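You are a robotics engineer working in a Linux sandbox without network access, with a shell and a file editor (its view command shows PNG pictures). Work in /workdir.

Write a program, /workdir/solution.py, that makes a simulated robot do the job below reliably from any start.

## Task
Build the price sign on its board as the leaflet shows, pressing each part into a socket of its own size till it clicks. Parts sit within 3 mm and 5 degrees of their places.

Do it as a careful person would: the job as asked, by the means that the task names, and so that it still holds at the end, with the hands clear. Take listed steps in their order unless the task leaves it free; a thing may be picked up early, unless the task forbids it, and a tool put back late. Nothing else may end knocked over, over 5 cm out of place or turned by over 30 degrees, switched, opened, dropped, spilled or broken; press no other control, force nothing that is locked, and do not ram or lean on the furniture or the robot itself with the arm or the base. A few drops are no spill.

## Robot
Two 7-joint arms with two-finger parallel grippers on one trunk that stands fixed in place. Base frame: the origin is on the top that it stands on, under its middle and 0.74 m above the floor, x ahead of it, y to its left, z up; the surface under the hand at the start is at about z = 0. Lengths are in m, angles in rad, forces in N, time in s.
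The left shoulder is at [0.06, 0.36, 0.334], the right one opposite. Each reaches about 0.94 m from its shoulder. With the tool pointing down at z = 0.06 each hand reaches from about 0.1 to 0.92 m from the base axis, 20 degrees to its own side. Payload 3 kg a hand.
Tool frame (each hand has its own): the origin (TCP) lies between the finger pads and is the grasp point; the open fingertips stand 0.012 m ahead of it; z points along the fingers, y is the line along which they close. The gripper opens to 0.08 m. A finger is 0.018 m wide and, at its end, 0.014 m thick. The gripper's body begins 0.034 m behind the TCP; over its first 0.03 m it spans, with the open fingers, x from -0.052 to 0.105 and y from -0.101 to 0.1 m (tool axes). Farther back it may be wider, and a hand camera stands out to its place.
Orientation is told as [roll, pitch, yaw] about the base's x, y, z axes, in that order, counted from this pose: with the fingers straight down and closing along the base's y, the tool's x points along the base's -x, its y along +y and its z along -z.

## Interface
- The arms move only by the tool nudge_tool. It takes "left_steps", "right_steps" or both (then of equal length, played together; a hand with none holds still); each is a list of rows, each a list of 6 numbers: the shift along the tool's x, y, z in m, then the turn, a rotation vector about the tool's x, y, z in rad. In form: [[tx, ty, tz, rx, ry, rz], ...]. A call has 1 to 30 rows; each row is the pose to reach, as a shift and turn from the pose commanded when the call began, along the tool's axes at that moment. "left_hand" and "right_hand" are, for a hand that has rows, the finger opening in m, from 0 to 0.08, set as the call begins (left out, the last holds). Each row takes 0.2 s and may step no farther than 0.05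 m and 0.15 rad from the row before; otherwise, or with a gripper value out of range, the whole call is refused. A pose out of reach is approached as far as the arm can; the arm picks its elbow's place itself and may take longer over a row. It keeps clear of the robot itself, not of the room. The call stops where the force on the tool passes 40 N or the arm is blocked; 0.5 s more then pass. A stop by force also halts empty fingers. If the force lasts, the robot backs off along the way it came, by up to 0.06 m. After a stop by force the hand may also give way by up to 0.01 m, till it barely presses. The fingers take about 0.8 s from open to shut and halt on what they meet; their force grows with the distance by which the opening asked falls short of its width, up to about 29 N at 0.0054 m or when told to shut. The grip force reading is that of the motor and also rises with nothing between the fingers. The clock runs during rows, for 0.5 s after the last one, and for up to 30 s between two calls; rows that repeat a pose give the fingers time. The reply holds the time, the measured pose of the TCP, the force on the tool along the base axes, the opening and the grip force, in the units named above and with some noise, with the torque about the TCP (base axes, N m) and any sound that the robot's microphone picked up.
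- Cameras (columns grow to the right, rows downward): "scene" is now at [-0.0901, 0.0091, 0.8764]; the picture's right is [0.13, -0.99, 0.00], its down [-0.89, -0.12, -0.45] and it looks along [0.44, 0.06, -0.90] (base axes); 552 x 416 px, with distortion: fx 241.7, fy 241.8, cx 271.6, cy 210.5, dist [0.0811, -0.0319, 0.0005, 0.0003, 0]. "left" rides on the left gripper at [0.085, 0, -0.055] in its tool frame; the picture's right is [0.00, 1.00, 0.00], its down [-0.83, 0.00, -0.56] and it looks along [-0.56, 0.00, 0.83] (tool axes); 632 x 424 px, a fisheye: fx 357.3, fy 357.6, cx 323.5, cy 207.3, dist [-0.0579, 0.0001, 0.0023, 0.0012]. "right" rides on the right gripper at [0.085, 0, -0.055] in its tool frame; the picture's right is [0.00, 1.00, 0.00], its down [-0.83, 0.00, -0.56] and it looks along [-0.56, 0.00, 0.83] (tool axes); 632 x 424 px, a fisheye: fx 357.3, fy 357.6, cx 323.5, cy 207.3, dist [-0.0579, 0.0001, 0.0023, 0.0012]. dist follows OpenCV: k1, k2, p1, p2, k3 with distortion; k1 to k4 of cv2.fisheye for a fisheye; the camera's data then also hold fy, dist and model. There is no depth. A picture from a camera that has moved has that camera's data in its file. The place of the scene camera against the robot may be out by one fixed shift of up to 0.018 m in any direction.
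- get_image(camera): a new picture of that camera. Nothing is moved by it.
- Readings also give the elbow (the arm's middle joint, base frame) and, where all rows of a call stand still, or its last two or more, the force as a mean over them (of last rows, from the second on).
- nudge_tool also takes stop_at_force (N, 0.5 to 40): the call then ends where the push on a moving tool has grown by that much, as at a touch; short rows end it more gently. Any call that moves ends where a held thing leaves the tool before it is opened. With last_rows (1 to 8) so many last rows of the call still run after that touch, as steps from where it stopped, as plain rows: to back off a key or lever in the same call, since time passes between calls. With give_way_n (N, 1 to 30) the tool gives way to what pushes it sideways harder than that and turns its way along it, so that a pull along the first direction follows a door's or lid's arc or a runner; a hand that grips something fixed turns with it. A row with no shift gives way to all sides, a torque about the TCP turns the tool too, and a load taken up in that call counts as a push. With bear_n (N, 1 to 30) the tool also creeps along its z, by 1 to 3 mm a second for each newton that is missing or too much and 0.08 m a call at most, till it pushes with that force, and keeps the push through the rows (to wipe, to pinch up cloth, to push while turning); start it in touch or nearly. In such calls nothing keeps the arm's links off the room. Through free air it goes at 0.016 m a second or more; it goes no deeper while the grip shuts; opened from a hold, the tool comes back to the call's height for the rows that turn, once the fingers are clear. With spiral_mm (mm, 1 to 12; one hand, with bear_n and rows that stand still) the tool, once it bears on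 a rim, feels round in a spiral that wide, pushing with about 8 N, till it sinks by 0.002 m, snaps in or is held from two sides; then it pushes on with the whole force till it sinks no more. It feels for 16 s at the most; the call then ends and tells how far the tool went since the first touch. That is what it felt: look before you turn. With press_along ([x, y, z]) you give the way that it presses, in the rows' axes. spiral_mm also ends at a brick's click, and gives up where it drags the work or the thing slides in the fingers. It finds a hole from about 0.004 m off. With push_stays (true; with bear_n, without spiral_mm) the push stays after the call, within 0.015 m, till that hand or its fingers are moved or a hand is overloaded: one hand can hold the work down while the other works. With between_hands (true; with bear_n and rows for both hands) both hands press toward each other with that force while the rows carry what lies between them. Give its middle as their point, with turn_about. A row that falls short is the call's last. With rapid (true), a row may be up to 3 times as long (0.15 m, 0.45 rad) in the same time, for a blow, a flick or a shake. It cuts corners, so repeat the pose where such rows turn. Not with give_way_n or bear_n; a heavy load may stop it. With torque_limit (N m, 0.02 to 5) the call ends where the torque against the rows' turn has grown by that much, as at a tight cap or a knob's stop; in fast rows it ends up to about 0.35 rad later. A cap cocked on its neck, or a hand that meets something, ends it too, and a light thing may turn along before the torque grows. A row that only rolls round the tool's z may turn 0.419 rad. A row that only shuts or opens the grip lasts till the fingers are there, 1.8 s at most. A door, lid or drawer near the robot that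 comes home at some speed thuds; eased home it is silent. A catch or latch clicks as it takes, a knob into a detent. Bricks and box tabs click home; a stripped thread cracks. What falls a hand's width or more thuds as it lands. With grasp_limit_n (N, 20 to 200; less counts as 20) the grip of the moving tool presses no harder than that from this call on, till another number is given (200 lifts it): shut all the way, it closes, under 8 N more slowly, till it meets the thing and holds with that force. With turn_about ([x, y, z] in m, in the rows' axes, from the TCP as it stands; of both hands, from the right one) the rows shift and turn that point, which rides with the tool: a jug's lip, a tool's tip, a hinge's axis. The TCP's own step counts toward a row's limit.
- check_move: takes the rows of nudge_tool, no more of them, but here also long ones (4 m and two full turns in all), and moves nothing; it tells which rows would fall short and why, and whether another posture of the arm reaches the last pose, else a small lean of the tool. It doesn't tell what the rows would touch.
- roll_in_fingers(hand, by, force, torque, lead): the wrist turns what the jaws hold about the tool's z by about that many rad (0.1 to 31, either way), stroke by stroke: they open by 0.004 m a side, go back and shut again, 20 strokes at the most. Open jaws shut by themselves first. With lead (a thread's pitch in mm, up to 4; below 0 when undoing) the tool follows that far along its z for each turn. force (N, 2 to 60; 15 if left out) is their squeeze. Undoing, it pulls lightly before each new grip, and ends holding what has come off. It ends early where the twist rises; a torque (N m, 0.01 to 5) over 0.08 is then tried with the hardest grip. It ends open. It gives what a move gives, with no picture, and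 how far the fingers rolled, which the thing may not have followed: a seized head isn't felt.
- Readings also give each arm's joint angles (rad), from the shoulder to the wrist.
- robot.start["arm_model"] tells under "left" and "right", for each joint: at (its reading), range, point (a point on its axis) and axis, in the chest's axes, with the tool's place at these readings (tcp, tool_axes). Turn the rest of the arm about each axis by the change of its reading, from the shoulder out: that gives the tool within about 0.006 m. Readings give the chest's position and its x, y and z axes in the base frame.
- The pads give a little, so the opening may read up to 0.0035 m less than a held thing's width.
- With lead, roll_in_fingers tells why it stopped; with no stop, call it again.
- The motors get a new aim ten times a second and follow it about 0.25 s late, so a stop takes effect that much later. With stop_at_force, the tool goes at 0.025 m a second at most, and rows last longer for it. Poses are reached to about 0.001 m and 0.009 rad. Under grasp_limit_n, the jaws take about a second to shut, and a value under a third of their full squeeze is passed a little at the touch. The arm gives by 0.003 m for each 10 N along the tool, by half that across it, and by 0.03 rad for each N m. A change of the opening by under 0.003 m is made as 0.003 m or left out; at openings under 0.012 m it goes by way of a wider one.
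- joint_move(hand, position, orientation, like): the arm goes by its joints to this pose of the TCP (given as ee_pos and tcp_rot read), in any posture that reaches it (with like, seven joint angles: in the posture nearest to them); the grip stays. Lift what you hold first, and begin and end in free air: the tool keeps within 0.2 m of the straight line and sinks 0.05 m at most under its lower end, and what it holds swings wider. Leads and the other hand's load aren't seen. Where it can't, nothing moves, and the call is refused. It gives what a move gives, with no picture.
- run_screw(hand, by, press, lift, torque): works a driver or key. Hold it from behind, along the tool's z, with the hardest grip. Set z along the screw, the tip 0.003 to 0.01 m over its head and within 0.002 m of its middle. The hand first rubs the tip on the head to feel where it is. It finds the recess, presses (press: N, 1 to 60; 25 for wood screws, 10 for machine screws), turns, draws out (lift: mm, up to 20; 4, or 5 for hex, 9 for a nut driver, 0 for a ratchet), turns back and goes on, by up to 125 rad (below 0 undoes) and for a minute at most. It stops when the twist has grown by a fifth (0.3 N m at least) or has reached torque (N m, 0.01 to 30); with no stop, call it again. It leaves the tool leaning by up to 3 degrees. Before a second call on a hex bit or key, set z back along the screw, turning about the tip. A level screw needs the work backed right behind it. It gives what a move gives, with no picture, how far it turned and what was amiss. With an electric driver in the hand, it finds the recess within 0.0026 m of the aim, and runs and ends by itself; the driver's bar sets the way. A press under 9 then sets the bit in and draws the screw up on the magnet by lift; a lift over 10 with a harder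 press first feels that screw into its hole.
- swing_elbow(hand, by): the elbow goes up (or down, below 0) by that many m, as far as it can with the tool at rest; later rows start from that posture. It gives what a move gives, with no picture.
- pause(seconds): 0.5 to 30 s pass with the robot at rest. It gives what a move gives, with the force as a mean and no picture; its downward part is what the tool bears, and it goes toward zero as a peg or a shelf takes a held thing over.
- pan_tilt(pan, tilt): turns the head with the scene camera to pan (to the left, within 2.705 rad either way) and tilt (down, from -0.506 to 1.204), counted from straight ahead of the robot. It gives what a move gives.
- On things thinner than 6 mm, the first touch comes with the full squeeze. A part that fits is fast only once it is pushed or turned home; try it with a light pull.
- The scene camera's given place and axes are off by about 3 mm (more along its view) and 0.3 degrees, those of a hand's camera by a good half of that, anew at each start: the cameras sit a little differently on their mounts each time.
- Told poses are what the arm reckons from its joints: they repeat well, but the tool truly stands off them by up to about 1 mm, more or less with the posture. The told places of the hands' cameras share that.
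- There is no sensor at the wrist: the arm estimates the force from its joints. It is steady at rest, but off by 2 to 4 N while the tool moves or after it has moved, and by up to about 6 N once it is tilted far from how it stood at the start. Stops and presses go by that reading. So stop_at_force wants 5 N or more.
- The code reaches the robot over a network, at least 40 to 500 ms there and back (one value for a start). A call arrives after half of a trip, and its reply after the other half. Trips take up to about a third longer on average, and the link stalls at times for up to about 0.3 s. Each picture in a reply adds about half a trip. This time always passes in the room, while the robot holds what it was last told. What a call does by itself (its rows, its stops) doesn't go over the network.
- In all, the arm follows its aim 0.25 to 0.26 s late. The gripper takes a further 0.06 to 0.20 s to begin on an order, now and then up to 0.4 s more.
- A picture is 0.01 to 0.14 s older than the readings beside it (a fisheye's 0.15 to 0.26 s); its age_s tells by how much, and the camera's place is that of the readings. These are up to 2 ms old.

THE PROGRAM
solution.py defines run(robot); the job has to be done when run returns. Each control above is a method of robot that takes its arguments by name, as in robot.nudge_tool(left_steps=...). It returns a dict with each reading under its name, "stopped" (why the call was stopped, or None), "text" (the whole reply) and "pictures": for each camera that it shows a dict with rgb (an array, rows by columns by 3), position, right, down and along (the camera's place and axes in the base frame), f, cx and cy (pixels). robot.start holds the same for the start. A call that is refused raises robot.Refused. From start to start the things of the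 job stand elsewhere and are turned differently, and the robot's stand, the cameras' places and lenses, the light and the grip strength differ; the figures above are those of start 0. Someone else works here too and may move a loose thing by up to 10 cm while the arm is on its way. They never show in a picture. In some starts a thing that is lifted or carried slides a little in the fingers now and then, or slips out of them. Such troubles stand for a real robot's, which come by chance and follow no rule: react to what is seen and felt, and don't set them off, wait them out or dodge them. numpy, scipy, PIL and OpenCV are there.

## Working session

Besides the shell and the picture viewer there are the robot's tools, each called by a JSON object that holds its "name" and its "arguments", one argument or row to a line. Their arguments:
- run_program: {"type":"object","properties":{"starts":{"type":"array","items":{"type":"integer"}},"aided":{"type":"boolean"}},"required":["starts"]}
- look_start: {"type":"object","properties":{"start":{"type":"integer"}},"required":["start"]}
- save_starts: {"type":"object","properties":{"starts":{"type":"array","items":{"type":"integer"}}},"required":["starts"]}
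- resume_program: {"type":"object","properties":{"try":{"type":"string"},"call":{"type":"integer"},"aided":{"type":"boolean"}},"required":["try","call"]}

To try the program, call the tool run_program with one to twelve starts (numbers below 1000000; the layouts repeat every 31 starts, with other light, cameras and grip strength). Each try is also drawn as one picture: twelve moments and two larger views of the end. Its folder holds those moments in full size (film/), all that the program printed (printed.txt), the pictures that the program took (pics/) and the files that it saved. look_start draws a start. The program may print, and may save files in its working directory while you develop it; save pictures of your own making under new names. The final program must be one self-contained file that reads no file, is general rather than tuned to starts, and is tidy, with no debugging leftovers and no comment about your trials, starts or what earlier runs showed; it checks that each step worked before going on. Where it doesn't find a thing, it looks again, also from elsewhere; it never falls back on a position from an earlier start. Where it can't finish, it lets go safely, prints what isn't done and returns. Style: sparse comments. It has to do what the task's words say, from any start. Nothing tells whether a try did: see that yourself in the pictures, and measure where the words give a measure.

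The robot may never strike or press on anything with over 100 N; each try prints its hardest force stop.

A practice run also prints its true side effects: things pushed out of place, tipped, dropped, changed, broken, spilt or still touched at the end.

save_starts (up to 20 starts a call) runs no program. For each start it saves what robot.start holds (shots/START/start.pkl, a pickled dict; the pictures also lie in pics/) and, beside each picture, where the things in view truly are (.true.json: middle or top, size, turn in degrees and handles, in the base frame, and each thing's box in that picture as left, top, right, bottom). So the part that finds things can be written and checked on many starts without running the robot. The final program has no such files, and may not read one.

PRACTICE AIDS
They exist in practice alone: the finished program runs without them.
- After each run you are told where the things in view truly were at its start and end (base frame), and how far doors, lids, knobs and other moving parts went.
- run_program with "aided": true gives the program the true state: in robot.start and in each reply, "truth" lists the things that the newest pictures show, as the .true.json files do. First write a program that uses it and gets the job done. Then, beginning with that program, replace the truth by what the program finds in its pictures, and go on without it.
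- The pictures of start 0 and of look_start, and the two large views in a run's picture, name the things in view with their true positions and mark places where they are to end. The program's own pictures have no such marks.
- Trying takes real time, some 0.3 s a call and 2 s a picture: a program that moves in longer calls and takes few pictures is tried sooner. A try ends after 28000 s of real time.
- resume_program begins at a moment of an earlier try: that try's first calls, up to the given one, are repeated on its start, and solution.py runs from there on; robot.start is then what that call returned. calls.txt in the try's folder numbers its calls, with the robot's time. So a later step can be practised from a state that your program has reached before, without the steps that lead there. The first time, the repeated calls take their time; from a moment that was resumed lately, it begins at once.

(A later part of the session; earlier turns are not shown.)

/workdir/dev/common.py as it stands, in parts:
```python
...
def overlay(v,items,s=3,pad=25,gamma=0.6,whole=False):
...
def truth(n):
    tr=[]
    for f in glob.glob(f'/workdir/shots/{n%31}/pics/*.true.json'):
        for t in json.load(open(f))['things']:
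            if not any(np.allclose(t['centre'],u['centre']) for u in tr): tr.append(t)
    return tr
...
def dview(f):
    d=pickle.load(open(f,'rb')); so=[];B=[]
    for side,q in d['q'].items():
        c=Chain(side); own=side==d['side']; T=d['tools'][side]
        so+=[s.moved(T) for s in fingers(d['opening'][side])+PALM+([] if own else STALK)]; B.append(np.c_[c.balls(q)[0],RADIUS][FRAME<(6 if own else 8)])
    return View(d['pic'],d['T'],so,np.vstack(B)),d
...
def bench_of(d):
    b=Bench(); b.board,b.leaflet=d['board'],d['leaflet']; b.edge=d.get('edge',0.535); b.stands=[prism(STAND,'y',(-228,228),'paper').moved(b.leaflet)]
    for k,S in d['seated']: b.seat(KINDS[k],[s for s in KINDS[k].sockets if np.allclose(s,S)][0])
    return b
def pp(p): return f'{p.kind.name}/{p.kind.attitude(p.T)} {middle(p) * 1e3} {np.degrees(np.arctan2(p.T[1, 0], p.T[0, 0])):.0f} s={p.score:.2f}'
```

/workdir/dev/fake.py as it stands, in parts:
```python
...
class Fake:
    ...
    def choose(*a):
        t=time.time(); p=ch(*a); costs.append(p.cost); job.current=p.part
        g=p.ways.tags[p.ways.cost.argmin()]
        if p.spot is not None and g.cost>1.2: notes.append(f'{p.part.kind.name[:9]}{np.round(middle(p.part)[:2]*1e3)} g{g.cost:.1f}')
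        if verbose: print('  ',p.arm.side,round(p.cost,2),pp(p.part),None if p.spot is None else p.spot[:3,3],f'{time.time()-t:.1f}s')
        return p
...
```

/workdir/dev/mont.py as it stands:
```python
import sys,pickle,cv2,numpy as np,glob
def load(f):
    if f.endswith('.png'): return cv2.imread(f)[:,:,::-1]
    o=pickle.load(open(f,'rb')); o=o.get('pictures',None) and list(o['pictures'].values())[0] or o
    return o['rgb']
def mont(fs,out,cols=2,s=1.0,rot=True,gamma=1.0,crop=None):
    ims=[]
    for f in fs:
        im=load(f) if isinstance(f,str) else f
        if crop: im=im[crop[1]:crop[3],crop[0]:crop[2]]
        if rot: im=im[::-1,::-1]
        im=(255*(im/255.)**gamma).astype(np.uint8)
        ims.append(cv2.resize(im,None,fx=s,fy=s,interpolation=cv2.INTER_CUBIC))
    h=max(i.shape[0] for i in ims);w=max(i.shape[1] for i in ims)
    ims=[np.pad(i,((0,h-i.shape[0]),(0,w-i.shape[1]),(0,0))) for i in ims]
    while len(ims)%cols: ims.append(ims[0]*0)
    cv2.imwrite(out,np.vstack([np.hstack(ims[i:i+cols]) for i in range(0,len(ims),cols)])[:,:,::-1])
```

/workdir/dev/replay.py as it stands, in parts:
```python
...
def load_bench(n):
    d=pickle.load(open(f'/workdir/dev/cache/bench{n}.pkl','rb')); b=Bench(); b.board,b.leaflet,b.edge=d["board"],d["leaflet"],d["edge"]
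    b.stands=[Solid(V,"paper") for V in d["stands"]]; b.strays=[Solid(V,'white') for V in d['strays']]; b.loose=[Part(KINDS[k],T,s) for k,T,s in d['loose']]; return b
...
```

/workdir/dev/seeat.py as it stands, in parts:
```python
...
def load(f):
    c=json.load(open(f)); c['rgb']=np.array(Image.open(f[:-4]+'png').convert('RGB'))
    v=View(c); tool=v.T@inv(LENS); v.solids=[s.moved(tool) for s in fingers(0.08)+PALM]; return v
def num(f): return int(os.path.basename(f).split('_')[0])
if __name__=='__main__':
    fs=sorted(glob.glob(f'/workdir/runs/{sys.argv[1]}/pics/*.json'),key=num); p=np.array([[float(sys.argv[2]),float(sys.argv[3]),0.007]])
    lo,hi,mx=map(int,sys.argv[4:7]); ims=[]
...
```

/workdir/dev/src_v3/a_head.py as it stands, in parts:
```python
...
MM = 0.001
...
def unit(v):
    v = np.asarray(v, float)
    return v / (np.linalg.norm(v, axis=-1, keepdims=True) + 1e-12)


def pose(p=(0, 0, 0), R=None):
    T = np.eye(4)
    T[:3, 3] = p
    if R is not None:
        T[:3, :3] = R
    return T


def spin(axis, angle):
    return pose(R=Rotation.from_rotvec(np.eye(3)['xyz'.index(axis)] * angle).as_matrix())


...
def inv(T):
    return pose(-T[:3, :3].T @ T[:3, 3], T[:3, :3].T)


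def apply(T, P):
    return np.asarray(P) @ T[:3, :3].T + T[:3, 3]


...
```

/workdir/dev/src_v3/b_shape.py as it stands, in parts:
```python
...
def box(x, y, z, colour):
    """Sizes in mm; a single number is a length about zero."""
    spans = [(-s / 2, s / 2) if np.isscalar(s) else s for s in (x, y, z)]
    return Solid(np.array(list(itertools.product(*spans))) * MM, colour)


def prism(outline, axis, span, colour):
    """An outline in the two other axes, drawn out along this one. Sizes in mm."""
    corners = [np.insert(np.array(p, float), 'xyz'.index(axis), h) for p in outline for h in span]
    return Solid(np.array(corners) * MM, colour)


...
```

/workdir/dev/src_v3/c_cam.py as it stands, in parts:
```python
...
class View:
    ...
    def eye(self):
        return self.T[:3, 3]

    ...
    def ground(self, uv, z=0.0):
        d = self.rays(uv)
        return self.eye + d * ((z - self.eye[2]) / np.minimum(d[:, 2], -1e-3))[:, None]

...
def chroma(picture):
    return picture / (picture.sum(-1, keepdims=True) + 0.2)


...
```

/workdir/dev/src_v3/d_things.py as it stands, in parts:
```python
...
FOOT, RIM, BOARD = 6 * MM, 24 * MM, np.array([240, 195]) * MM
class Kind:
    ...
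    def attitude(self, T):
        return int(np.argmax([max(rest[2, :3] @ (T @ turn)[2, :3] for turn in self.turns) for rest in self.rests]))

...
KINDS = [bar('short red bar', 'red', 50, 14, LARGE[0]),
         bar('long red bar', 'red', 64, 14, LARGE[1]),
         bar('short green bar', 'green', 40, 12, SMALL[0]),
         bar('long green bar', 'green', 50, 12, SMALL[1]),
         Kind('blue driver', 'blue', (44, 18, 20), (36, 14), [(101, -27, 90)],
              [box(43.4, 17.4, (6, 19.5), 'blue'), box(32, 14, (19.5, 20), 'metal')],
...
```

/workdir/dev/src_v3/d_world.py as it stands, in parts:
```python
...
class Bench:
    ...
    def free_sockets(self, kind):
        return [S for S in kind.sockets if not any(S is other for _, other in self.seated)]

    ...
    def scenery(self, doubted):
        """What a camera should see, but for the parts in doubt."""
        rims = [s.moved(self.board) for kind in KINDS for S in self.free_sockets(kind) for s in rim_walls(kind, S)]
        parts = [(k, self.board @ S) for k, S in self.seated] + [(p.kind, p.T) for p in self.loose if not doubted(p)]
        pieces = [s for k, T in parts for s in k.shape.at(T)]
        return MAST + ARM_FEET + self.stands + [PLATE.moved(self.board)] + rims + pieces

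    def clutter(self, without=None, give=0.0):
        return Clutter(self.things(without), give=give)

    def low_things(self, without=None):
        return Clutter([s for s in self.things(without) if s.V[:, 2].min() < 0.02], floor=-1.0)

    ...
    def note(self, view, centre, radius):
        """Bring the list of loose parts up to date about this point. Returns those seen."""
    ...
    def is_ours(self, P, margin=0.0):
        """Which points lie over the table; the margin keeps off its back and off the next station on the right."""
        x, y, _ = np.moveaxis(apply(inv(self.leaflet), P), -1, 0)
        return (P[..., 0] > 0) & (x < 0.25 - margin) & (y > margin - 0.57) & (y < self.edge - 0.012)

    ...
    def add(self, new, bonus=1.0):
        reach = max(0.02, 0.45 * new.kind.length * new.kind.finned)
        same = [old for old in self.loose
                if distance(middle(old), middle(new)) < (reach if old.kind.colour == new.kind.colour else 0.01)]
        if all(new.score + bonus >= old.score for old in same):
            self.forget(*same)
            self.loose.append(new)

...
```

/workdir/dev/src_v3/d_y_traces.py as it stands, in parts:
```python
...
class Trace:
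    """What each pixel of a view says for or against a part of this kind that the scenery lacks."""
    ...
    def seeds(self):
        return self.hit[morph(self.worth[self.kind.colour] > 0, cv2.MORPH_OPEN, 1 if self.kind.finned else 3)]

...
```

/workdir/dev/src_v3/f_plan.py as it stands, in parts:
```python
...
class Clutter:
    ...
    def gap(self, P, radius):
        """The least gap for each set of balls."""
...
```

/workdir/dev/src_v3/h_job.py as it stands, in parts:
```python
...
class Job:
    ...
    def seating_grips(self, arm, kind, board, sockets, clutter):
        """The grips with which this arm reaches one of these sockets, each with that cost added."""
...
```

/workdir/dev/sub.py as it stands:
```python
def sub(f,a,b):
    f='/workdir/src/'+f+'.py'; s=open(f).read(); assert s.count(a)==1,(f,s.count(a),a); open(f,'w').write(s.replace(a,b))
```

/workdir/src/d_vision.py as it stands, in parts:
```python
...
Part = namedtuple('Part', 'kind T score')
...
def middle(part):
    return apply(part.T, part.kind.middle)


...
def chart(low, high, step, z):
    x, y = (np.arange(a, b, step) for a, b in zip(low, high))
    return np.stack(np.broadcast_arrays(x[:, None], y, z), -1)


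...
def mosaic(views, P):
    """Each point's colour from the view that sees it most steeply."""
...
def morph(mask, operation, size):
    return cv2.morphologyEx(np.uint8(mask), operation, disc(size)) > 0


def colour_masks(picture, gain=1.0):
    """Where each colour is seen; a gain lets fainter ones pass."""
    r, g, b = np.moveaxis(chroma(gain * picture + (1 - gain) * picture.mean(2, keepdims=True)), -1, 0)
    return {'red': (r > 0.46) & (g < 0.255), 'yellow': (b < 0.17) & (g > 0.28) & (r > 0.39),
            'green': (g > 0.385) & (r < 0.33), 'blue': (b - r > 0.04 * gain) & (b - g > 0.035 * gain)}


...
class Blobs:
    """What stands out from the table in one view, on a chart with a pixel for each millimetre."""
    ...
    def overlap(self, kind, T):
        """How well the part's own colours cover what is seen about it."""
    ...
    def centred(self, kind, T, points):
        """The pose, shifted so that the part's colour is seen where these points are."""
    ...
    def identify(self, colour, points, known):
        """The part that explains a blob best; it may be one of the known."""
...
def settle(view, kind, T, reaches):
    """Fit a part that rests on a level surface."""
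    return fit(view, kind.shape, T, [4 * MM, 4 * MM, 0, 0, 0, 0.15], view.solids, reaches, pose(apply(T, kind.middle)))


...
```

View /workdir/dev/m0.png

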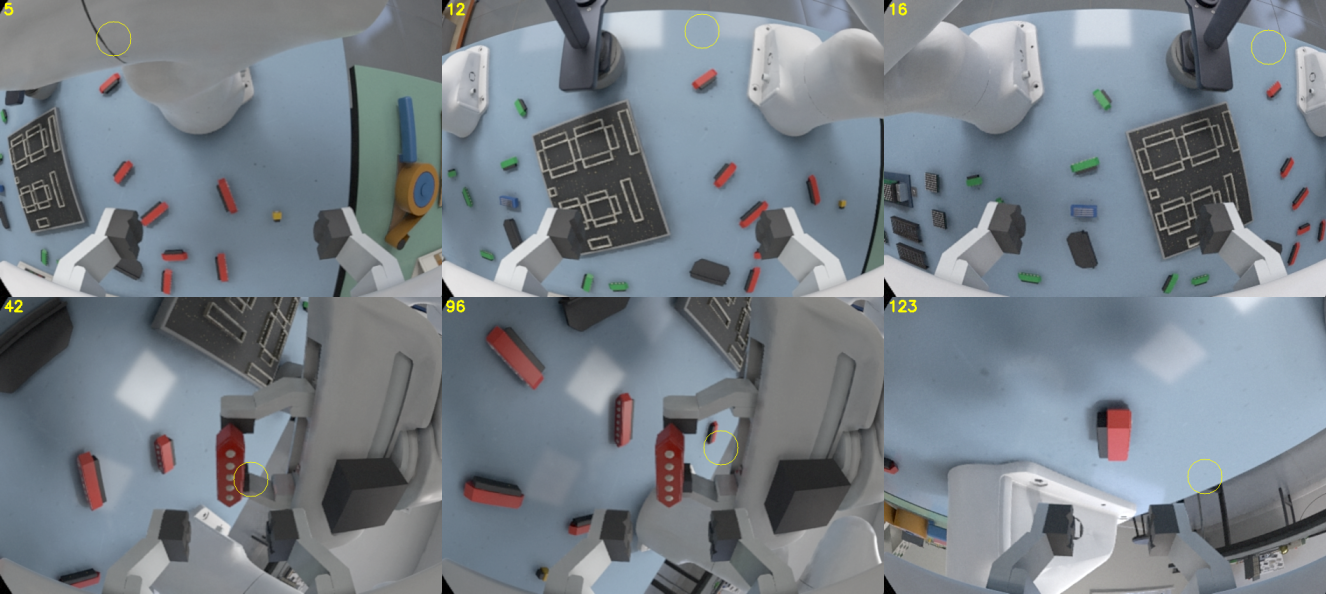

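```bash
cd /workdir/dev; export OMP_NUM_THREADS=1; python3 seeat.py 034_start212 -0.059 0.19 130 230 6; sed -n 120,136p ../runs/034_start212/calls.txt | tr '\n' ';'; grep -n "P\[..., 0\] > 0\|is_ours\|ours" ../src/*.py | cut -c1-170; cat ../src/d_y_traces.py
```

```text
135 [0.07 0.12 0.3 ]; 139 [0.16 0.21 0.3 ]; 142 [0.12 0.05 0.3 ]; 157 [0.13 0.06 0.3 ]; 167 [0.17 0.22 0.3 ]; 229 [0.18 0.01 0.3 ]; 120 252.1 s joint_move;121 254.1 s nudge_tool;122 254.6 s get_image;123 258.7 s joint_move;124 261.6 s joint_move;125 262.1 s get_image;126 265.6 s joint_move;127 266.2 s get_image;128 270.3 s joint_move;129 270.8 s get_image;130 275.4 s joint_move;131 275.9 s get_image;132 279.9 s joint_move;133 281.7 s joint_move;134 282.2 s get_image;135 287.6 s joint_move;136 288.1 s get_image;../src/b_shape.py:50:        self.solids, rows, colours = solids, [], []
../src/b_shape.py:56:                    colours += [s.colour] * n
../src/b_shape.py:58:        self.colour, self.V = np.array(colours), np.vstack([s.V for s in solids])
../src/b_shape.py:64:        """Points spread over the outside, with their normals and colours."""
../src/b_shape.py:66:        corners, normals, colours = map(np.array, zip(*[(s.V[face], plane[:3], s.colour) for s, hull in hulls
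../src/b_shape.py:72:        return P[bare], normals[face][bare], colours[face][bare]
../src/c_cam.py:6:    """A picture with its camera. Colours are taken relative to the table's."""
../src/d_vision.py:39:        colours, shown = overhead(view, P, MAST)
../src/d_vision.py:41:        picture[steep > best], best = colours[steep > best], np.maximum(best, steep)
../src/d_vision.py:142:    for border in cv2.findContours(np.uint8(mask), cv2.RETR_EXTERNAL, cv2.CHAIN_APPROX_SIMPLE)[0]:
../src/d_vision.py:173:        """How well the part's own colours cover what is seen about it."""
../src/d_vision.py:177:        colours = first_hit(kind.shape.at(T), self.view.eye, unit(P[reach] - self.view.eye))[1]
../src/d_vision.py:179:        agree = (black & (colours == 'black')) | (main & (colours == kind.colour)) | (~main & (colours == 'metal'))
../src/d_vision.py:180:        close = cdist(P[reach], P[reach][colours != '']).min(1, initial=1) < 6 * MM
../src/d_vision.py:181:        return agree.sum() / (((main & close) | (colours != '')).sum() + 1)
../src/d_world.py:77:        seen = [p for _, _, p in found if p is not None and p.score > 0.35 and self.is_ours(middle(p))]
../src/d_world.py:98:        traces = [Trace(view, kind, scenery, self.is_ours) for view in views]
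../src/d_world.py:108:    def is_ours(self, P, margin=0.0):
../src/d_world.py:111:        return (P[..., 0] > 0) & (x < 0.25 - margin) & (y > margin - 0.57) & (y < self.edge - 0.012)
../src/d_y_traces.py:13:    def __init__(self, view, kind, scenery, is_ours):
../src/d_y_traces.py:21:        shown = morph(shown & is_ours(self.hit, 0.13) & (expected != 'hand'), cv2.MORPH_ERODE, 5)
../src/d_y_traces.py:26:        colours, (r, g, b) = patches(picture), np.moveaxis(picture, -1, 0)
../src/d_y_traces.py:28:        black = (b < 0.55) & (r < 0.75) & (g < 1.08 * r) & (cv2.blur(r - 1.17 * b, (5, 5)) > 0) & ~colours['red']
../src/d_y_traces.py:35:            seen = colours[kind.colour][::2, ::2]
../src/d_y_traces.py:42:    def rate(self, P, normals, colours):
../src/d_y_traces.py:48:        return 4 * sum(area * worth[v, u] * (colours == colour) for colour, worth in self.worth.items()).mean(-1)
../src/d_y_traces.py:52:    P, normals, colours = (a[::len(a) // count] for a in traces[0].kind.cloud)
../src/d_y_traces.py:54:    return np.mean([t.rate(P @ R + poses[:, None, :3, 3], normals @ R, colours) for t in traces], axis=0)


# ---------------------------------------------------------------- parts that lie askew

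def cells(P, shape):
    """The two indices of the cells of a grid that are nearest to these points."""
    return np.moveaxis(np.clip(P + 0.5, 0, np.array(shape) - 1).astype(int), -1, 0)


class Trace:
    """What each pixel of a view says for or against a part of this kind that the scenery lacks."""

    def __init__(self, view, kind, scenery, is_ours):
        self.view, self.kind = view, kind
        uv = np.stack(np.meshgrid(*(np.arange(0, n, 2) for n in view.size)), -1)
        rays = view.rays(uv)
        depth, expected = (a.reshape(uv.shape[:2]) for a in first_hit(scenery, view.eye, rays))
        self.depth = np.minimum(depth, view.eye[2] / np.maximum(-rays[:, 2], 0.2).reshape(depth.shape))
        self.hit = view.eye + rays.reshape(*depth.shape, 3) * self.depth[..., None]
        shown = view.shows(self.hit.reshape(-1, 3)).reshape(depth.shape)
        shown = morph(shown & is_ours(self.hit, 0.13) & (expected != 'hand'), cv2.MORPH_ERODE, 5)
        plain = (expected != 'paper') | (self.hit[..., 2] < 0.02)
        level = cv2.morphologyEx(self.hit[..., 2], cv2.MORPH_GRADIENT, disc(3)) < MM

        picture = cv2.GaussianBlur(view.tinted, (0, 0), 0.8)
        colours, (r, g, b) = patches(picture), np.moveaxis(picture, -1, 0)
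        # Black plastic is warmer than the blue table in shadow. Dim rims show as ridges.
        black = (b < 0.55) & (r < 0.75) & (g < 1.08 * r) & (cv2.blur(r - 1.17 * b, (5, 5)) > 0) & ~colours['red']
        rims = cv2.resize(np.uint8(morph(expected == 'white', cv2.MORPH_DILATE, 5)), b.shape[::-1]) > 0
        black = morph(black & ~(rims & (r + 0.1 > 1.13 * cv2.blur(r + 0.1, (9, 9)))), cv2.MORPH_CLOSE, 2)
        bright = np.isin(expected, ('', 'white', 'paper')) | level & ~np.isin(expected, ('board', 'black'))
        news = morph(black, cv2.MORPH_ERODE, 7)[::2, ::2] & bright & plain
        self.worth = {'black': (1.0 * news - ~black[::2, ::2]) * shown}
        if not kind.finned:
            seen = colours[kind.colour][::2, ::2]
            news = seen & plain & ~morph(expected == kind.colour, cv2.MORPH_DILATE, 5)
            self.worth[kind.colour] = (1.0 * news - ~seen) * shown

    def seeds(self):
        return self.hit[morph(self.worth[self.kind.colour] > 0, cv2.MORPH_OPEN, 1 if self.kind.finned else 3)]

    def rate(self, P, normals, colours):
        """For each set of surface points, the share of its picture that is borne out less the share that is belied."""
        sight = P - self.view.eye
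        far = np.linalg.norm(sight, axis=-1)
        u, v = cells(self.view.project(P) / 2, self.depth.shape[::-1])
        area = np.maximum(-(sight * normals).sum(-1) / far, 0) * (far < self.depth[v, u] + 3 * MM)
        return 4 * sum(area * worth[v, u] * (colours == colour) for colour, worth in self.worth.items()).mean(-1)


def rating(traces, poses, count=160):
    P, normals, colours = (a[::len(a) // count] for a in traces[0].kind.cloud)
    R = poses[:, :3, :3].transpose(0, 2, 1)
    return np.mean([t.rate(P @ R + poses[:, None, :3, 3], normals @ R, colours) for t in traces], axis=0)


def best_fit(traces, scenery, rng):
    """The part, at rest on the scenery, that these traces bear out best, or None."""
    kind, seeds = traces[0].kind, np.vstack([t.seeds() for t in traces])
    if len(seeds) < 20:
        return None
    low, step = seeds.min(0)[:2] - 0.08, 2 * MM
    grid = chart(low, seeds.max(0)[:2] + 0.08, step, 0.0)
    sky = grid.mean((0, 1)) + 50 * UP
    rays = unit(grid - sky).reshape(-1, 3)
    ground = np.maximum(sky[2] + rays[:, 2] * first_hit(scenery, sky, rays, 99)[0], 0).reshape(grid.shape[:2])
    hull = np.vstack([kind.shape.V, kind.cloud[0][::8]]) - kind.middle

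    def dropped(X):
        """Poses for rows of x, y, yaw, pitch and roll, and the heights of their middles."""
        poses = np.tile(np.eye(4), (len(X), 1, 1))
        poses[:, :3, :3] = R = Rotation.from_euler('ZYX', X[:, 2:]).as_matrix()
        P = hull @ R.transpose(0, 2, 1)
        i, j = cells((P[..., :2] + X[:, None, :2] - low) / step, ground.shape)
        z = (ground[i, j] - P[..., 2]).max(1)
        poses[:, :3, 3] = np.c_[X[:, :2], z] - R @ kind.middle
        return poses, z

    count = 3000
    X = np.c_[seeds[rng.integers(len(seeds), size=count), :2] + rng.normal(0, kind.length / 5, (count, 2)),
              rng.uniform(-np.pi, np.pi, count), rng.normal(0, 0.15, count), rng.uniform(-np.pi, np.pi, count)]
    for spread in np.geomspace(1, 0.1, 16):
        poses, z = dropped(X)
        rates = rating(traces, poses)
        order = np.argsort(2 * z - rates)[:int(10 + 50 * spread)]
        parents = X[rng.choice(order, 500)]
        X = np.vstack([X[order], parents + spread * rng.normal(0, [0.008, 0.008, 0.35, 0.2, 0.8], (500, 5))])
    return Part(kind, poses[order[0]], rates[order[0]])
```

View /workdir/dev/m0.png

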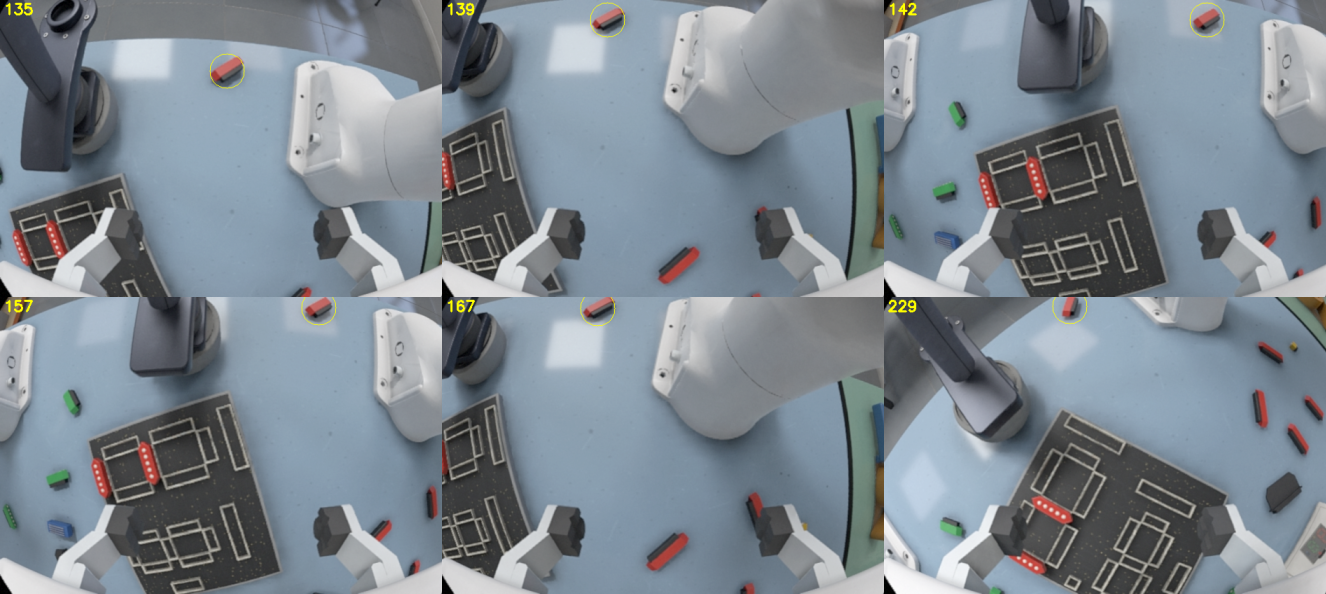

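```bash
cd /workdir/dev; export OMP_NUM_THREADS=1; cat fake.py; python3 - <<'E'
from common import *
import re
done=set(); ims=[]
for run in sorted(glob.glob('/workdir/runs/03[12]_*')+glob.glob('/workdir/runs/026_*')):
    n=int(run.split('start')[1])%31
    if n in done: continue
    done.add(n)
    fs=sorted(glob.glob(run+'/v*_look.pkl'))[:8]; views=[dview(f)[0] for f in fs]
    d=dview(sorted(glob.glob(run+'/v*_confirm.pkl'))[0])[1]; L=d['leaflet']
    P=np.array([t['centre'] for t in truth(n) if 'board' not in t['name']]); Q=apply(inv(L),P)
    G=chart([-0.2,-0.22],[0.0,0.22],2*MM,0.0); pic,sh=mosaic(views,G); c=chroma(pic); ok=sh&(abs(G[...,1])>0.12)
    tab=(abs(c[...,0]-c[...,2])<0.035)&(pic.mean(2)>0.7)
    fr=(tab&ok).sum(1)/np.maximum(ok.sum(1),1); e=G[np.argmax(fr>0.6),0,0]
    print(n,'minx %.3f'%P[:,0].min(),'y %.2f..%.2f'%(Q[:,1].min(),Q[:,1].max()),'edge %.2f'%d.get('edge',0),'front %.3f'%e,'seen from %.2f'%G[np.argmax(ok.sum(1)>10),0,0],end=' | ' if len(done)%2 else '\n')
E
```

```text
"""Kinematic stand-in for the robot with perception taken from the surveys: tests the planning only."""
from replay import *
import common
from collections import Counter
class Refused(Exception): pass
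class Fake:
    Refused=Refused
    def __init__(s,start):
        s.ch={a:Chain(a) for a in('left','right')}; s.q={a:s.ch[a].convert(start[a+'_joint angles']) for a in s.ch}; s.w={a:0.08 for a in s.ch}
        s.start={**start,**s.reply()}; s.moves=0; s.eff=0; s.short=0; s.next_width=None
    def reply(s,**k):
        o=dict(stopped=None,**k)
        for a,c in s.ch.items():
            T=c.tool(s.q[a]); o[a+'_ee_pos']=T[:3,3]; o[a+'_tcp_rot']=Rotation.from_matrix(T[:3,:3]@DOWN).as_euler('xyz'); o[a+'_joint angles']=c.convert(s.q[a]); o[a+'_gripper_width']=s.w[a]; o[a+'_force']=[0,0,0]
        return o
    def joint_move(s,hand,position,orientation,like):
        q=s.ch[hand].convert(like); s.moves+=1; s.eff+=abs(q-s.q[hand]).max(); s.q[hand]=q; return s.reply()
    def nudge_tool(s,**k):
        a='left' if 'left_steps' in k else 'right'; c=s.ch[a]; T=c.tool(s.q[a])
        for r in k[a+'_steps']:
            q=c.follow(s.q[a][None],T@twist(np.array(r)))[0]
            if np.isnan(q).any() or c.margin(q)<0: s.short+=1; break
            s.q[a]=q
        if a+'_hand' in k: s.w[a]=k[a+'_hand'] or s.next_width or 0; s.next_width=None
        return s.reply(heard='snap' if 'bear_n' in k else None)
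def play(n,verbose=False):
    start=pickle.load(open(f'/workdir/shots/{n}/start.pkl','rb')); robot=Fake(start); job=Job(robot); b=job.bench=load_bench(n)
    b.loose=[Part(KINDS[k],T,s) for k,T,s in pickle.load(open(f"/tmp/cache_v2/bench{n}.pkl","rb"))["loose"]] if n in (8,9) else b.loose; b.loose=[p for k in KINDS for p in b.stock(k)]
    b.loose=[p._replace(T=aimed(middle(p)*[1,1,0],UP,p.T[:3,0])@p.kind.rests[0]) if p.kind.attitude(p.T)==1 and p.kind.colour!='blue' else p for p in b.loose]
    world=list(b.loose); notes=[]; B=b.board
    def note(view,centre,radius):
        seen=[p for p in world if distance(middle(p),centre)<radius]
        for p in seen: b.add(p)
        return seen
    b.note=note; job.check_board=lambda *a:b.board; job.check_load=lambda *a:None; job.proud=lambda *a:0.0; job.search=lambda *a:None; job.examine=lambda *a:None; job.stands_out=lambda *a:False
    for arm in job.arms:
        arm.view=lambda:None
        def grasp(width,arm=arm):
            robot.next_width=width; ok=Arm.grasp(arm,width)
            world[:]=[p for p in world if p is not job.current]; return ok
        arm.grasp=grasp
    sd=job.set_down
    def set_down(arm,spots):
        old=list(b.loose); sd(arm,spots); world.extend(p for p in b.loose if not any(p is w for w in old)); notes.append('detour')
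    job.set_down=set_down
    sb=job.shift_board
    def shift_board(shift):
        job.current=None; r=sb(shift); notes.append(f"shift {shift*1e3} at {len(b.seated)} {r}"); return r
    job.shift_board=shift_board
    ch=job.choose; costs=[]
    def choose(*a):
        t=time.time(); p=ch(*a); costs.append(p.cost); job.current=p.part
        g=p.ways.tags[p.ways.cost.argmin()]
        if p.spot is not None and g.cost>1.2: notes.append(f'{p.part.kind.name[:9]}{np.round(middle(p.part)[:2]*1e3)} g{g.cost:.1f}')
        if verbose: print('  ',p.arm.side,round(p.cost,2),pp(p.part),None if p.spot is None else p.spot[:3,3],f'{time.time()-t:.1f}s')
        return p
    job.choose=choose
    common.print=lambda *a:notes.append(a[-1])
    t=time.time()
    for arm in job.arms: arm.rise(0.38-arm.T[2,3])
    for k in KINDS: job.build(k)
    del common.print
    left=[pp(p) for p in world]
    print(n,f'{time.time()-t:.0f}s moves {robot.moves} short {robot.short} max {max(costs,default=0):.1f}',dict(Counter(notes)),'LEFT' if left else '',left or '',flush=True)
if __name__=='__main__':
    for n in map(int,sys.argv[1:]): play(n,len(sys.argv)==2)
1 minx 0.096 y -0.42..0.43 edge 0.59 front -0.046 seen from -0.20 | 2 minx 0.145 y -0.29..0.42 edge 0.63 front -0.058 seen from -0.20
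3 minx 0.150 y -0.35..0.34 edge 0.60 front -0.016 seen from -0.20 | 4 minx 0.068 y -0.41..0.32 edge 0.58 front -0.046 seen from -0.20
6 minx 0.119 y -0.39..0.35 edge 0.59 front -0.016 seen from -0.20 | 7 minx 0.063 y -0.35..0.43 edge 0.61 front -0.048 seen from -0.18
8 minx 0.100 y -0.28..0.41 edge 0.62 front -0.016 seen from -0.20 | 10 minx 0.094 y -0.43..0.30 edge 0.58 front -0.060 seen from -0.20
14 minx 0.108 y -0.45..0.28 edge 0.56 front -0.014 seen from -0.20 | 15 minx 0.096 y -0.35..0.38 edge 0.61 front -0.014 seen from -0.20
18 minx 0.122 y -0.33..0.41 edge 0.59 front -0.060 seen from -0.14 | 19 minx 0.173 y -0.43..0.33 edge 0.59 front -0.060 seen from -0.20
0 minx 0.201 y -0.33..0.42 edge 0.61 front -0.014 seen from -0.20 | 5 minx 0.135 y -0.32..0.39 edge 0.59 front -0.016 seen from -0.17
9 minx 0.208 y -0.35..0.45 edge 0.61 front -0.016 seen from -0.20 | 11 minx 0.174 y -0.32..0.38 edge 0.61 front -0.014 seen from -0.18
12 minx 0.099 y -0.17..0.52 edge 0.70 front -0.060 seen from -0.20 | 17 minx 0.117 y -0.30..0.47 edge 0.59 front -0.012 seen from -0.16
22 minx 0.098 y -0.36..0.45 edge 0.65 front -0.016 seen from -0.20 | 25 minx 0.090 y -0.33..0.44 edge 0.62 front -0.060 seen from -0.20
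26 minx 0.038 y -0.47..0.44 edge 0.59 front -0.024 seen from -0.20 | 27 minx 0.175 y -0.35..0.36 edge 0.61 front -0.018 seen from -0.20
30 minx 0.155 y -0.41..0.35 edge 0.54 front -0.018 seen from -0.20 | 13 minx 0.173 y -0.45..0.41 edge 0.56 front -0.056 seen from -0.20
16 minx 0.165 y -0.44..0.40 edge 0.59 front -0.060 seen from -0.20 | 20 minx 0.105 y -0.35..0.42 edge 0.60 front -0.014 seen from -0.20
21 minx 0.149 y -0.45..0.35 edge 0.56 front -0.018 seen from -0.20 | 23 minx 0.154 y -0.40..0.41 edge 0.59 front -0.024 seen from -0.20
24 minx 0.134 y -0.42..0.45 edge 0.60 front -0.062 seen from -0.20 | 28 minx 0.178 y -0.34..0.42 edge 0.63 front -0.014 seen from -0.20
29 minx 0.125 y -0.34..0.43 edge 0.60 front -0.020 seen from -0.20 | 
```

```bash
cd /workdir/dev; export OMP_NUM_THREADS=1; python3 - <<'E'
from common import *
ims=[]
for r in ('031_start88','026_start45','031_start84','032_start105','031_start71','032_start100'):
    run='/workdir/runs/'+r
    views=[dview(f)[0] for f in sorted(glob.glob(run+'/v*_look.pkl'))[:8]]
    G=chart([-0.2,-0.7],[0.15,0.75],2*MM,0.0); pic,sh=mosaic(views,G); im=np.uint8(np.clip(pic*[110,125,140],0,255)*sh[...,None]).copy()
    for x,c in((0,(255,0,0)),(-0.09,(255,255,0))): im[int((x+0.2)/0.002),::4]=c
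    ims.append(im[::-1,::-1])
cv2.imwrite('m0.png',np.vstack([np.hstack(ims[i:i+2]) for i in (0,2,4)])[...,::-1])
E
```

```text
(no output)
```

View /workdir/dev/m0.png

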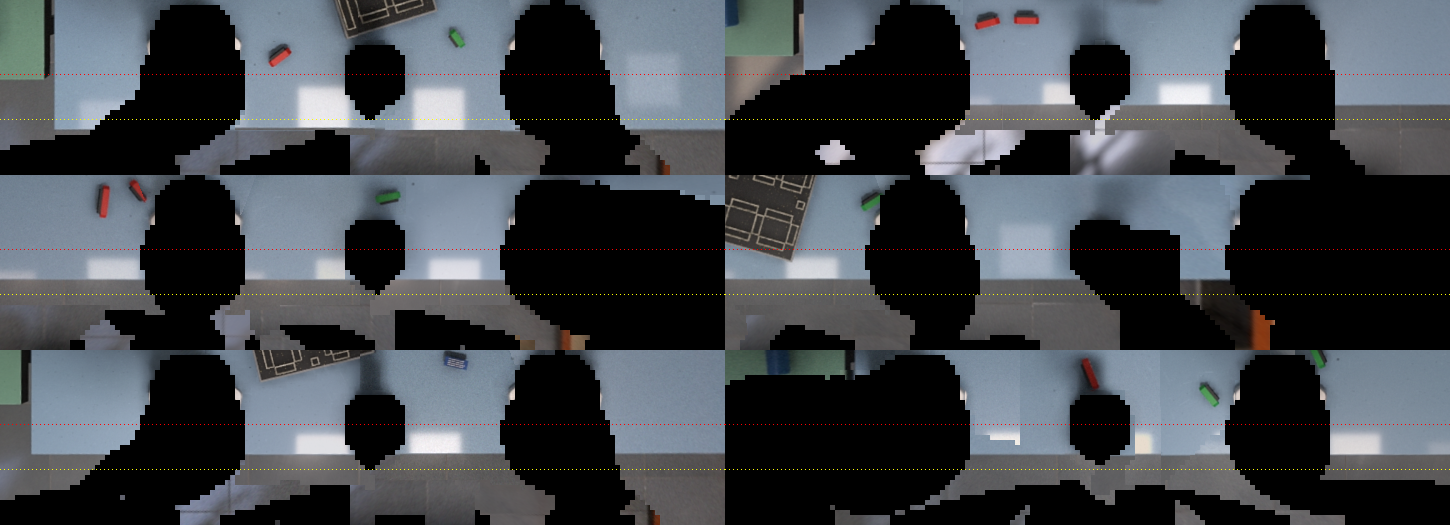

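```bash
cd /workdir/dev; export OMP_NUM_THREADS=1; rm -rf src_v4; cp -r ../src src_v4; python3 - <<'E'
from sub import sub
sub('d_world','''the margin keeps off its back and off the next station on the right."""''','''the margin keeps off its edges and off the next station on the right."""''')
sub('d_world',"return (P[..., 0] > 0) & (x < 0.25 - margin) & (y > margin - 0.57) & (y < self.edge - 0.012)",
 "return (P[..., 0] > 0.45 * margin - 0.11) & (x < 0.25 - margin) & (y > margin - 0.59) & (y < self.edge - 0.012)")
sub('h_job',"""        places = sorted(places + [board], key""","""        places += filter(bench.is_ours, np.array([(0.0, y, 0.0) for y in (-0.53, -0.17, 0.17, 0.53)]))
        places = sorted(places + [board], key""")
sub('h_job',"failures < 4 else 16","failures < 4 else 20")
E
sed -i 's/is_ours(self.hit, 0.13)/is_ours(self.hit, 0.135)/' ../src/d_y_traces.py
cat > ghost.py <<'E'
from common import *
import multiprocessing as mp
def one(run):
    fs=sorted(glob.glob(run+'/v*_look.pkl')); d=dview(sorted(glob.glob(run+'/v*_confirm.pkl'))[0])[1]; d['seated']=[]; out=[]
    for f in fs:
        v,e=dview(f)
        if v.eye[0]>0.25: continue
        b=bench_of(e if e['leaflet'] is not None else d)
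        for p in b.note(v,v.ground([v.size/2])[0],0.27):
            if middle(p)[0]<0.02: out.append((f[14:],'note',pp(p)))
        for k in (KINDS[0],KINDS[5],KINDS[6]):
            t=Trace(v,k,b.scenery(lambda p:False),b.is_ours); s=t.seeds(); n=(s[:,0]<0).sum()
            if n>10: out.append((f[14:],k.name,int(n),s[s[:,0]<0].mean(0).round(2)))
    return out
with mp.Pool(2) as p:
    for o in sum(p.map(one,sorted(glob.glob('/workdir/runs/03[012]_*')+glob.glob('/workdir/runs/026_*'))),[]): print(*o)
E
time python3 ghost.py 2>&1 | tail -30
```

```text
real	4m18.464s
user	7m53.433s
sys	0m2.903s
```

```bash
cd /workdir/dev; export OMP_NUM_THREADS=1; cat > reach.py <<'E'
from fake import *
import multiprocessing as mp
def one(i):
    rng=np.random.default_rng(i); n=[26,7,12,25][i%4]
    robot=Fake(pickle.load(open(f'/workdir/shots/{n}/start.pkl','rb'))); job=Job(robot); b=job.bench=load_bench(n)
    k=KINDS[[0,1,3,5,6,4][i//4%6]]; b.loose=[p for p in b.loose if p.kind is not k]
    while True:
        xy=rng.uniform([-0.065,-0.56],[0.03,0.62]); T=pose([*xy,0])@spin('z',rng.uniform(0,6.3))@k.rests[int(k.colour=='blue')]
        P=apply(T,k.cloud[0][::8]); gap=b.low_things().gap(P[None],np.zeros(len(P)))[0]
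        if gap>0.008 and b.is_ours(np.r_[xy,0]): break
    b.loose.append(Part(k,T,1)); t=time.time()
    seating={a:job.seating_grips(a,k,b.board,b.free_sockets(k),b.clutter()) for a in job.arms}
    try: p=job.choose(k,seating); r='%s %.1f %s'%(p.arm.side,p.cost,'sweep' if not p.ways.tags[0].width else '')
    except Trouble as e: r='NONE'
    return f'{k.name[:10]:10} {np.round(xy*1e3)} gap {gap*1e3:.0f} {r} {time.time()-t:.0f}s'
with mp.Pool(2) as p: R=p.map(one,range(72))
print(sum('NONE' in r for r in R),sum('sweep' in r for r in R),len(R)); print('\n'.join(r for r in R if 'NONE' in r or 'sweep' in r))
E
time python3 reach.py
```

```text
0 1 72
visor      [   1. -504.] gap 29 right 11.3 sweep 2s
real	0m43.780s
user	1m18.394s
sys	0m0.579s
```

```bash
cd /workdir/dev; export OMP_NUM_THREADS=1; cat > yel.py <<'E'
from seeat import *
fs=sorted(glob.glob(f'/workdir/runs/{sys.argv[1]}/pics/*.json'),key=num); ims=[]
for f in fs:
    if not int(sys.argv[2])<=num(f)<=int(sys.argv[3]): continue
    v=load(f); m=morph(colour_masks(cv2.GaussianBlur(v.tinted,(0,0),0.8))['yellow'],cv2.MORPH_OPEN,5)
    n,l,st,c=cv2.connectedComponentsWithStats(np.uint8(m))
    if n<2 or st[1:,4].max()<380: continue
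    c=c[1+st[1:,4].argmax()]; im=cv2.getRectSubPix((255*(v.rgb/255)**0.65).astype(np.uint8),(170,170),tuple(map(float,c))); cv2.putText(im,str(num(f)),(2,14),0,0.5,(255,255,255),1); ims.append(im); print(num(f),(v.eye*1e3).round(),end='; ')
while len(ims)%8: ims.append(ims[0]*0)
cv2.imwrite('m0.png',np.vstack([np.hstack(ims[i:i+8]) for i in range(0,len(ims),8)])[...,::-1])
E
python3 yel.py 034_start221 520 700
```

```text
527 [353. 291. 125.]; 537 [315. 189. 222.]; 548 [206.  96. 139.]; 551 [205.  97. 103.]; 560 [208. -76. 140.]; 563 [207. -78. 102.]; 569 [207. -77. 138.]; 572 [208. -78. 102.]; 578 [207. -78. 137.]; 581 [208. -78. 101.]; 590 [206.  98. 136.]; 594 [205.  98. 102.]; 605 [419. 171. 129.]; 611 [422. 176. 131.]; 617 [229. 169. 124.]; 622 [421. 177. 132.]; 627 [229. 169. 125.]; 633 [340.  88. 132.]; 643 [329. 276. 125.]; 646 [332. 214. 160.]; 654 [205.  71. 167.]; 657 [206.  71. 132.]; 662 [204.  73. 166.]; 688 [370. 156. 149.]; 691 [370. 156. 113.]; 696 [370. 156. 147.]; 
```

View /workdir/dev/m0.png

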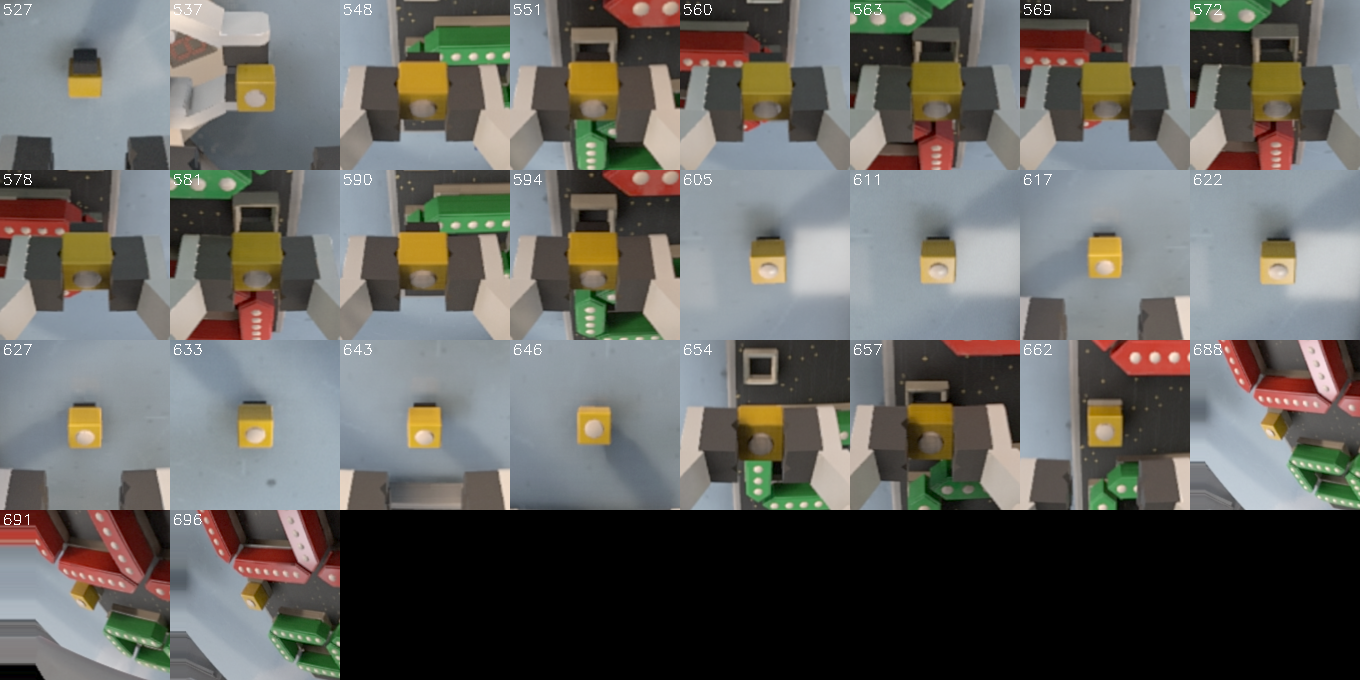

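```bash
cd /workdir/dev; export OMP_NUM_THREADS=1; cat > dot.py <<'E'
from seeat import *
fs={num(f):f for f in glob.glob('/workdir/runs/034_start221/pics/*.json')}
for n in (527,605,611,617,622,627,633,643,646):
    v=load(fs[n]); v.solids=[]; m=morph(colour_masks(cv2.GaussianBlur(v.tinted,(0,0),0.8))['yellow'],cv2.MORPH_OPEN,5)
    _,l,st,c=cv2.connectedComponentsWithStats(np.uint8(m)); at=v.ground([c[1+st[1:,4].argmax()]],0.009)[0]
    bl=Blobs(v,at,0.03,[])
    for colour,P in bl:
        if colour=='yellow': p=bl.identify(colour,P,[]); print(n,p.kind.attitude(p.T),'%.2f'%p.score,end=' | ')
print()
E
SRC=/workdir/dev/src_v3 python3 dot.py; python3 dot.py; python3 - <<'E'
from sub import sub
sub('d_things',"""CIRCLE = np.array([(np.cos(a), np.sin(a)) for a in np.arange(16) * np.pi / 8])
""","")
sub('d_things',"""FOOT, RIM, BOARD = 6 * MM, 24 * MM, np.array([240, 195]) * MM
""","""FOOT, RIM, BOARD = 6 * MM, 24 * MM, np.array([240, 195]) * MM
CIRCLE = np.array([(np.cos(a), np.sin(a)) for a in np.arange(16) * np.pi / 8])
""")
sub('d_things',"""[box(14, 14, (6, 18), 'yellow')]),""","""[box(14, 14, (6, 18), 'yellow')],
              trim=[prism(CIRCLE[::2] * 4.2, 'z', (18, 18.5), 'metal')]),""")
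E
python3 dot.py; sed -n '/^Grip = /,/^def rim_grips/p' ../src/f_plan*.py | head -90
```

```text
527 0 0.67 | 605 1 0.69 | 611 1 0.66 | 617 0 0.60 | 622 1 0.79 | 627 1 0.60 | 633 1 0.76 | 643 0 0.60 | 646 1 0.64 | 
527 0 0.67 | 605 1 0.69 | 611 1 0.66 | 617 0 0.60 | 622 1 0.79 | 627 1 0.60 | 633 1 0.76 | 643 0 0.60 | 646 1 0.64 | 
527 0 0.67 | 605 1 0.57 | 611 1 0.53 | 617 0 0.53 | 622 1 0.67 | 627 0 0.50 | 633 1 0.61 | 643 0 0.52 | 646 1 0.51 | 
Grip = namedtuple('Grip', 'G width gape cost')
Ways = namedtuple('Ways', 'Q cost tags')
HOVER, TIP_GAP, GIVE = 0.055, 2.5 * MM, 5 * MM
# Tilts of the hand, camera up, with the lift that each needs to keep the hand's body off the table.
LEANS = ((0, 0), (0.4, 0), (-0.4, 0), (0.75, 0), (0.93, 0), (1.0, 0.0045))


def dip(tilt):
    """How far the lowest corner of a tilted fingertip lies below the grasp point."""
    return 0.012 * np.cos(tilt) + 0.009 * abs(np.sin(tilt))


def head_grips(kind):
    """Grips from above that leave the foot free for its socket."""
    lowest = 0.0205 if kind.finned else 0.009
    sides = [(0, kind.waist, 0.0)] + [(np.pi / 2, kind.length, 0.3)] * int(kind.blunt and kind.length > kind.width)
    return [Grip(aimed([0, 0, lowest + dip(tilt)], -UP, [1, 0, 0]) @ spin('z', yaw + half) @ spin('y', tilt),
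                 width, max(width + 0.01, 0.02), cost + 4 * abs(tilt))
            for tilt in (0, 0.35, -0.35) for yaw, width, cost in sides for half in (0, np.pi)]


def foot_grips(kind, attitude):
    """Grips on the ends of the foot that leave the head free for the other hand."""
    if attitude == UPTURNED:
        poses = [(aimed([0, 0, -0.0075], UP, [0, 1, 0]) @ spin('z', half), 0) for half in (0, np.pi)]
    else:
        poses = [(aimed([0, dip(t) + TIP_GAP - kind.width / 2, 0.0045 - dip(np.pi / 2 - t)],
                        [0, -np.cos(t), np.sin(t)], [0, 0, -1]), 5 * t) for t in (0, 0.3)]
    return [Grip(G, kind.foot[0], min(kind.length + 0.008, 0.08), cost) for G, cost in poses]


def rim_grips():
```

```bash
cd /workdir/dev; export OMP_NUM_THREADS=1; cat > dot2.py <<'E'
from seeat import *
fs={num(f):f for f in glob.glob('/workdir/runs/034_start221/pics/*.json')}
ims=[]; kind=KINDS[5]
for n in (611,617,627,643):
    v=load(fs[n]); v.solids=[]; m=morph(colour_masks(cv2.GaussianBlur(v.tinted,(0,0),0.8))['yellow'],cv2.MORPH_OPEN,5)
    _,l,st,c=cv2.connectedComponentsWithStats(np.uint8(m)); at=v.ground([c[1+st[1:,4].argmax()]],0.009)[0]
    bl=Blobs(v,at,0.03,[]); points=[P for c,P in bl if c=='yellow'][0]
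    start=pose([*points.mean(0)[:2],0]); print(n,unit(at-v.eye).round(2))
    for rest in kind.rests[:2]:
        F=[settle(v,kind,settle(v,kind,bl.centred(kind,start@spin('z',t)@rest,points),(8,5,3)).T,(3,2)) for t in np.arange(0,6.2,np.pi/6)]
        f=max(F,key=lambda f:f.score*bl.overlap(kind,f.T)); print('  ',pp(Part(kind,f.T,f.score)),f.count,'%.2f'%bl.overlap(kind,f.T))
        ims.append(cv2.resize(overlay(v,[(kind.shape,f.T,[])],s=4,pad=10),(200,240)))
    ims.append(cv2.resize(np.uint8(np.dstack([bl.masks['yellow']*255,bl.masks['yellow']*255,bl.masks['black']*255]))[65:115,65:115],(200,240),interpolation=0))
cv2.imwrite('m0.png',np.vstack([np.hstack(ims[:6]),np.hstack(ims[6:])])[...,::-1])
E
python3 dot2.py
```

```text
611 [-0.57 -0.03 -0.82]
   yellow dot/0 [328.8  170.61   7.  ] 91 s=0.71 100 0.64
   yellow dot/1 [334.97 170.72   9.  ] 2 s=0.82 96 0.63
617 [ 0.67  0.03 -0.74]
   yellow dot/0 [339.34 173.25   7.  ] -88 s=0.79 98 0.65
   yellow dot/1 [332.58 173.04   9.  ] 93 s=0.75 98 0.66
627 [ 0.67  0.02 -0.74]
   yellow dot/0 [339.49 173.15   7.  ] -88 s=0.78 98 0.63
   yellow dot/1 [332.78 172.83   9.  ] 92 s=0.78 98 0.63
643 [ 0.03 -0.67 -0.74]
   yellow dot/0 [333.38 165.79   7.  ] -178 s=0.80 98 0.65
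   yellow dot/1 [333.28 172.47   9.  ] 3 s=0.73 98 0.68
```

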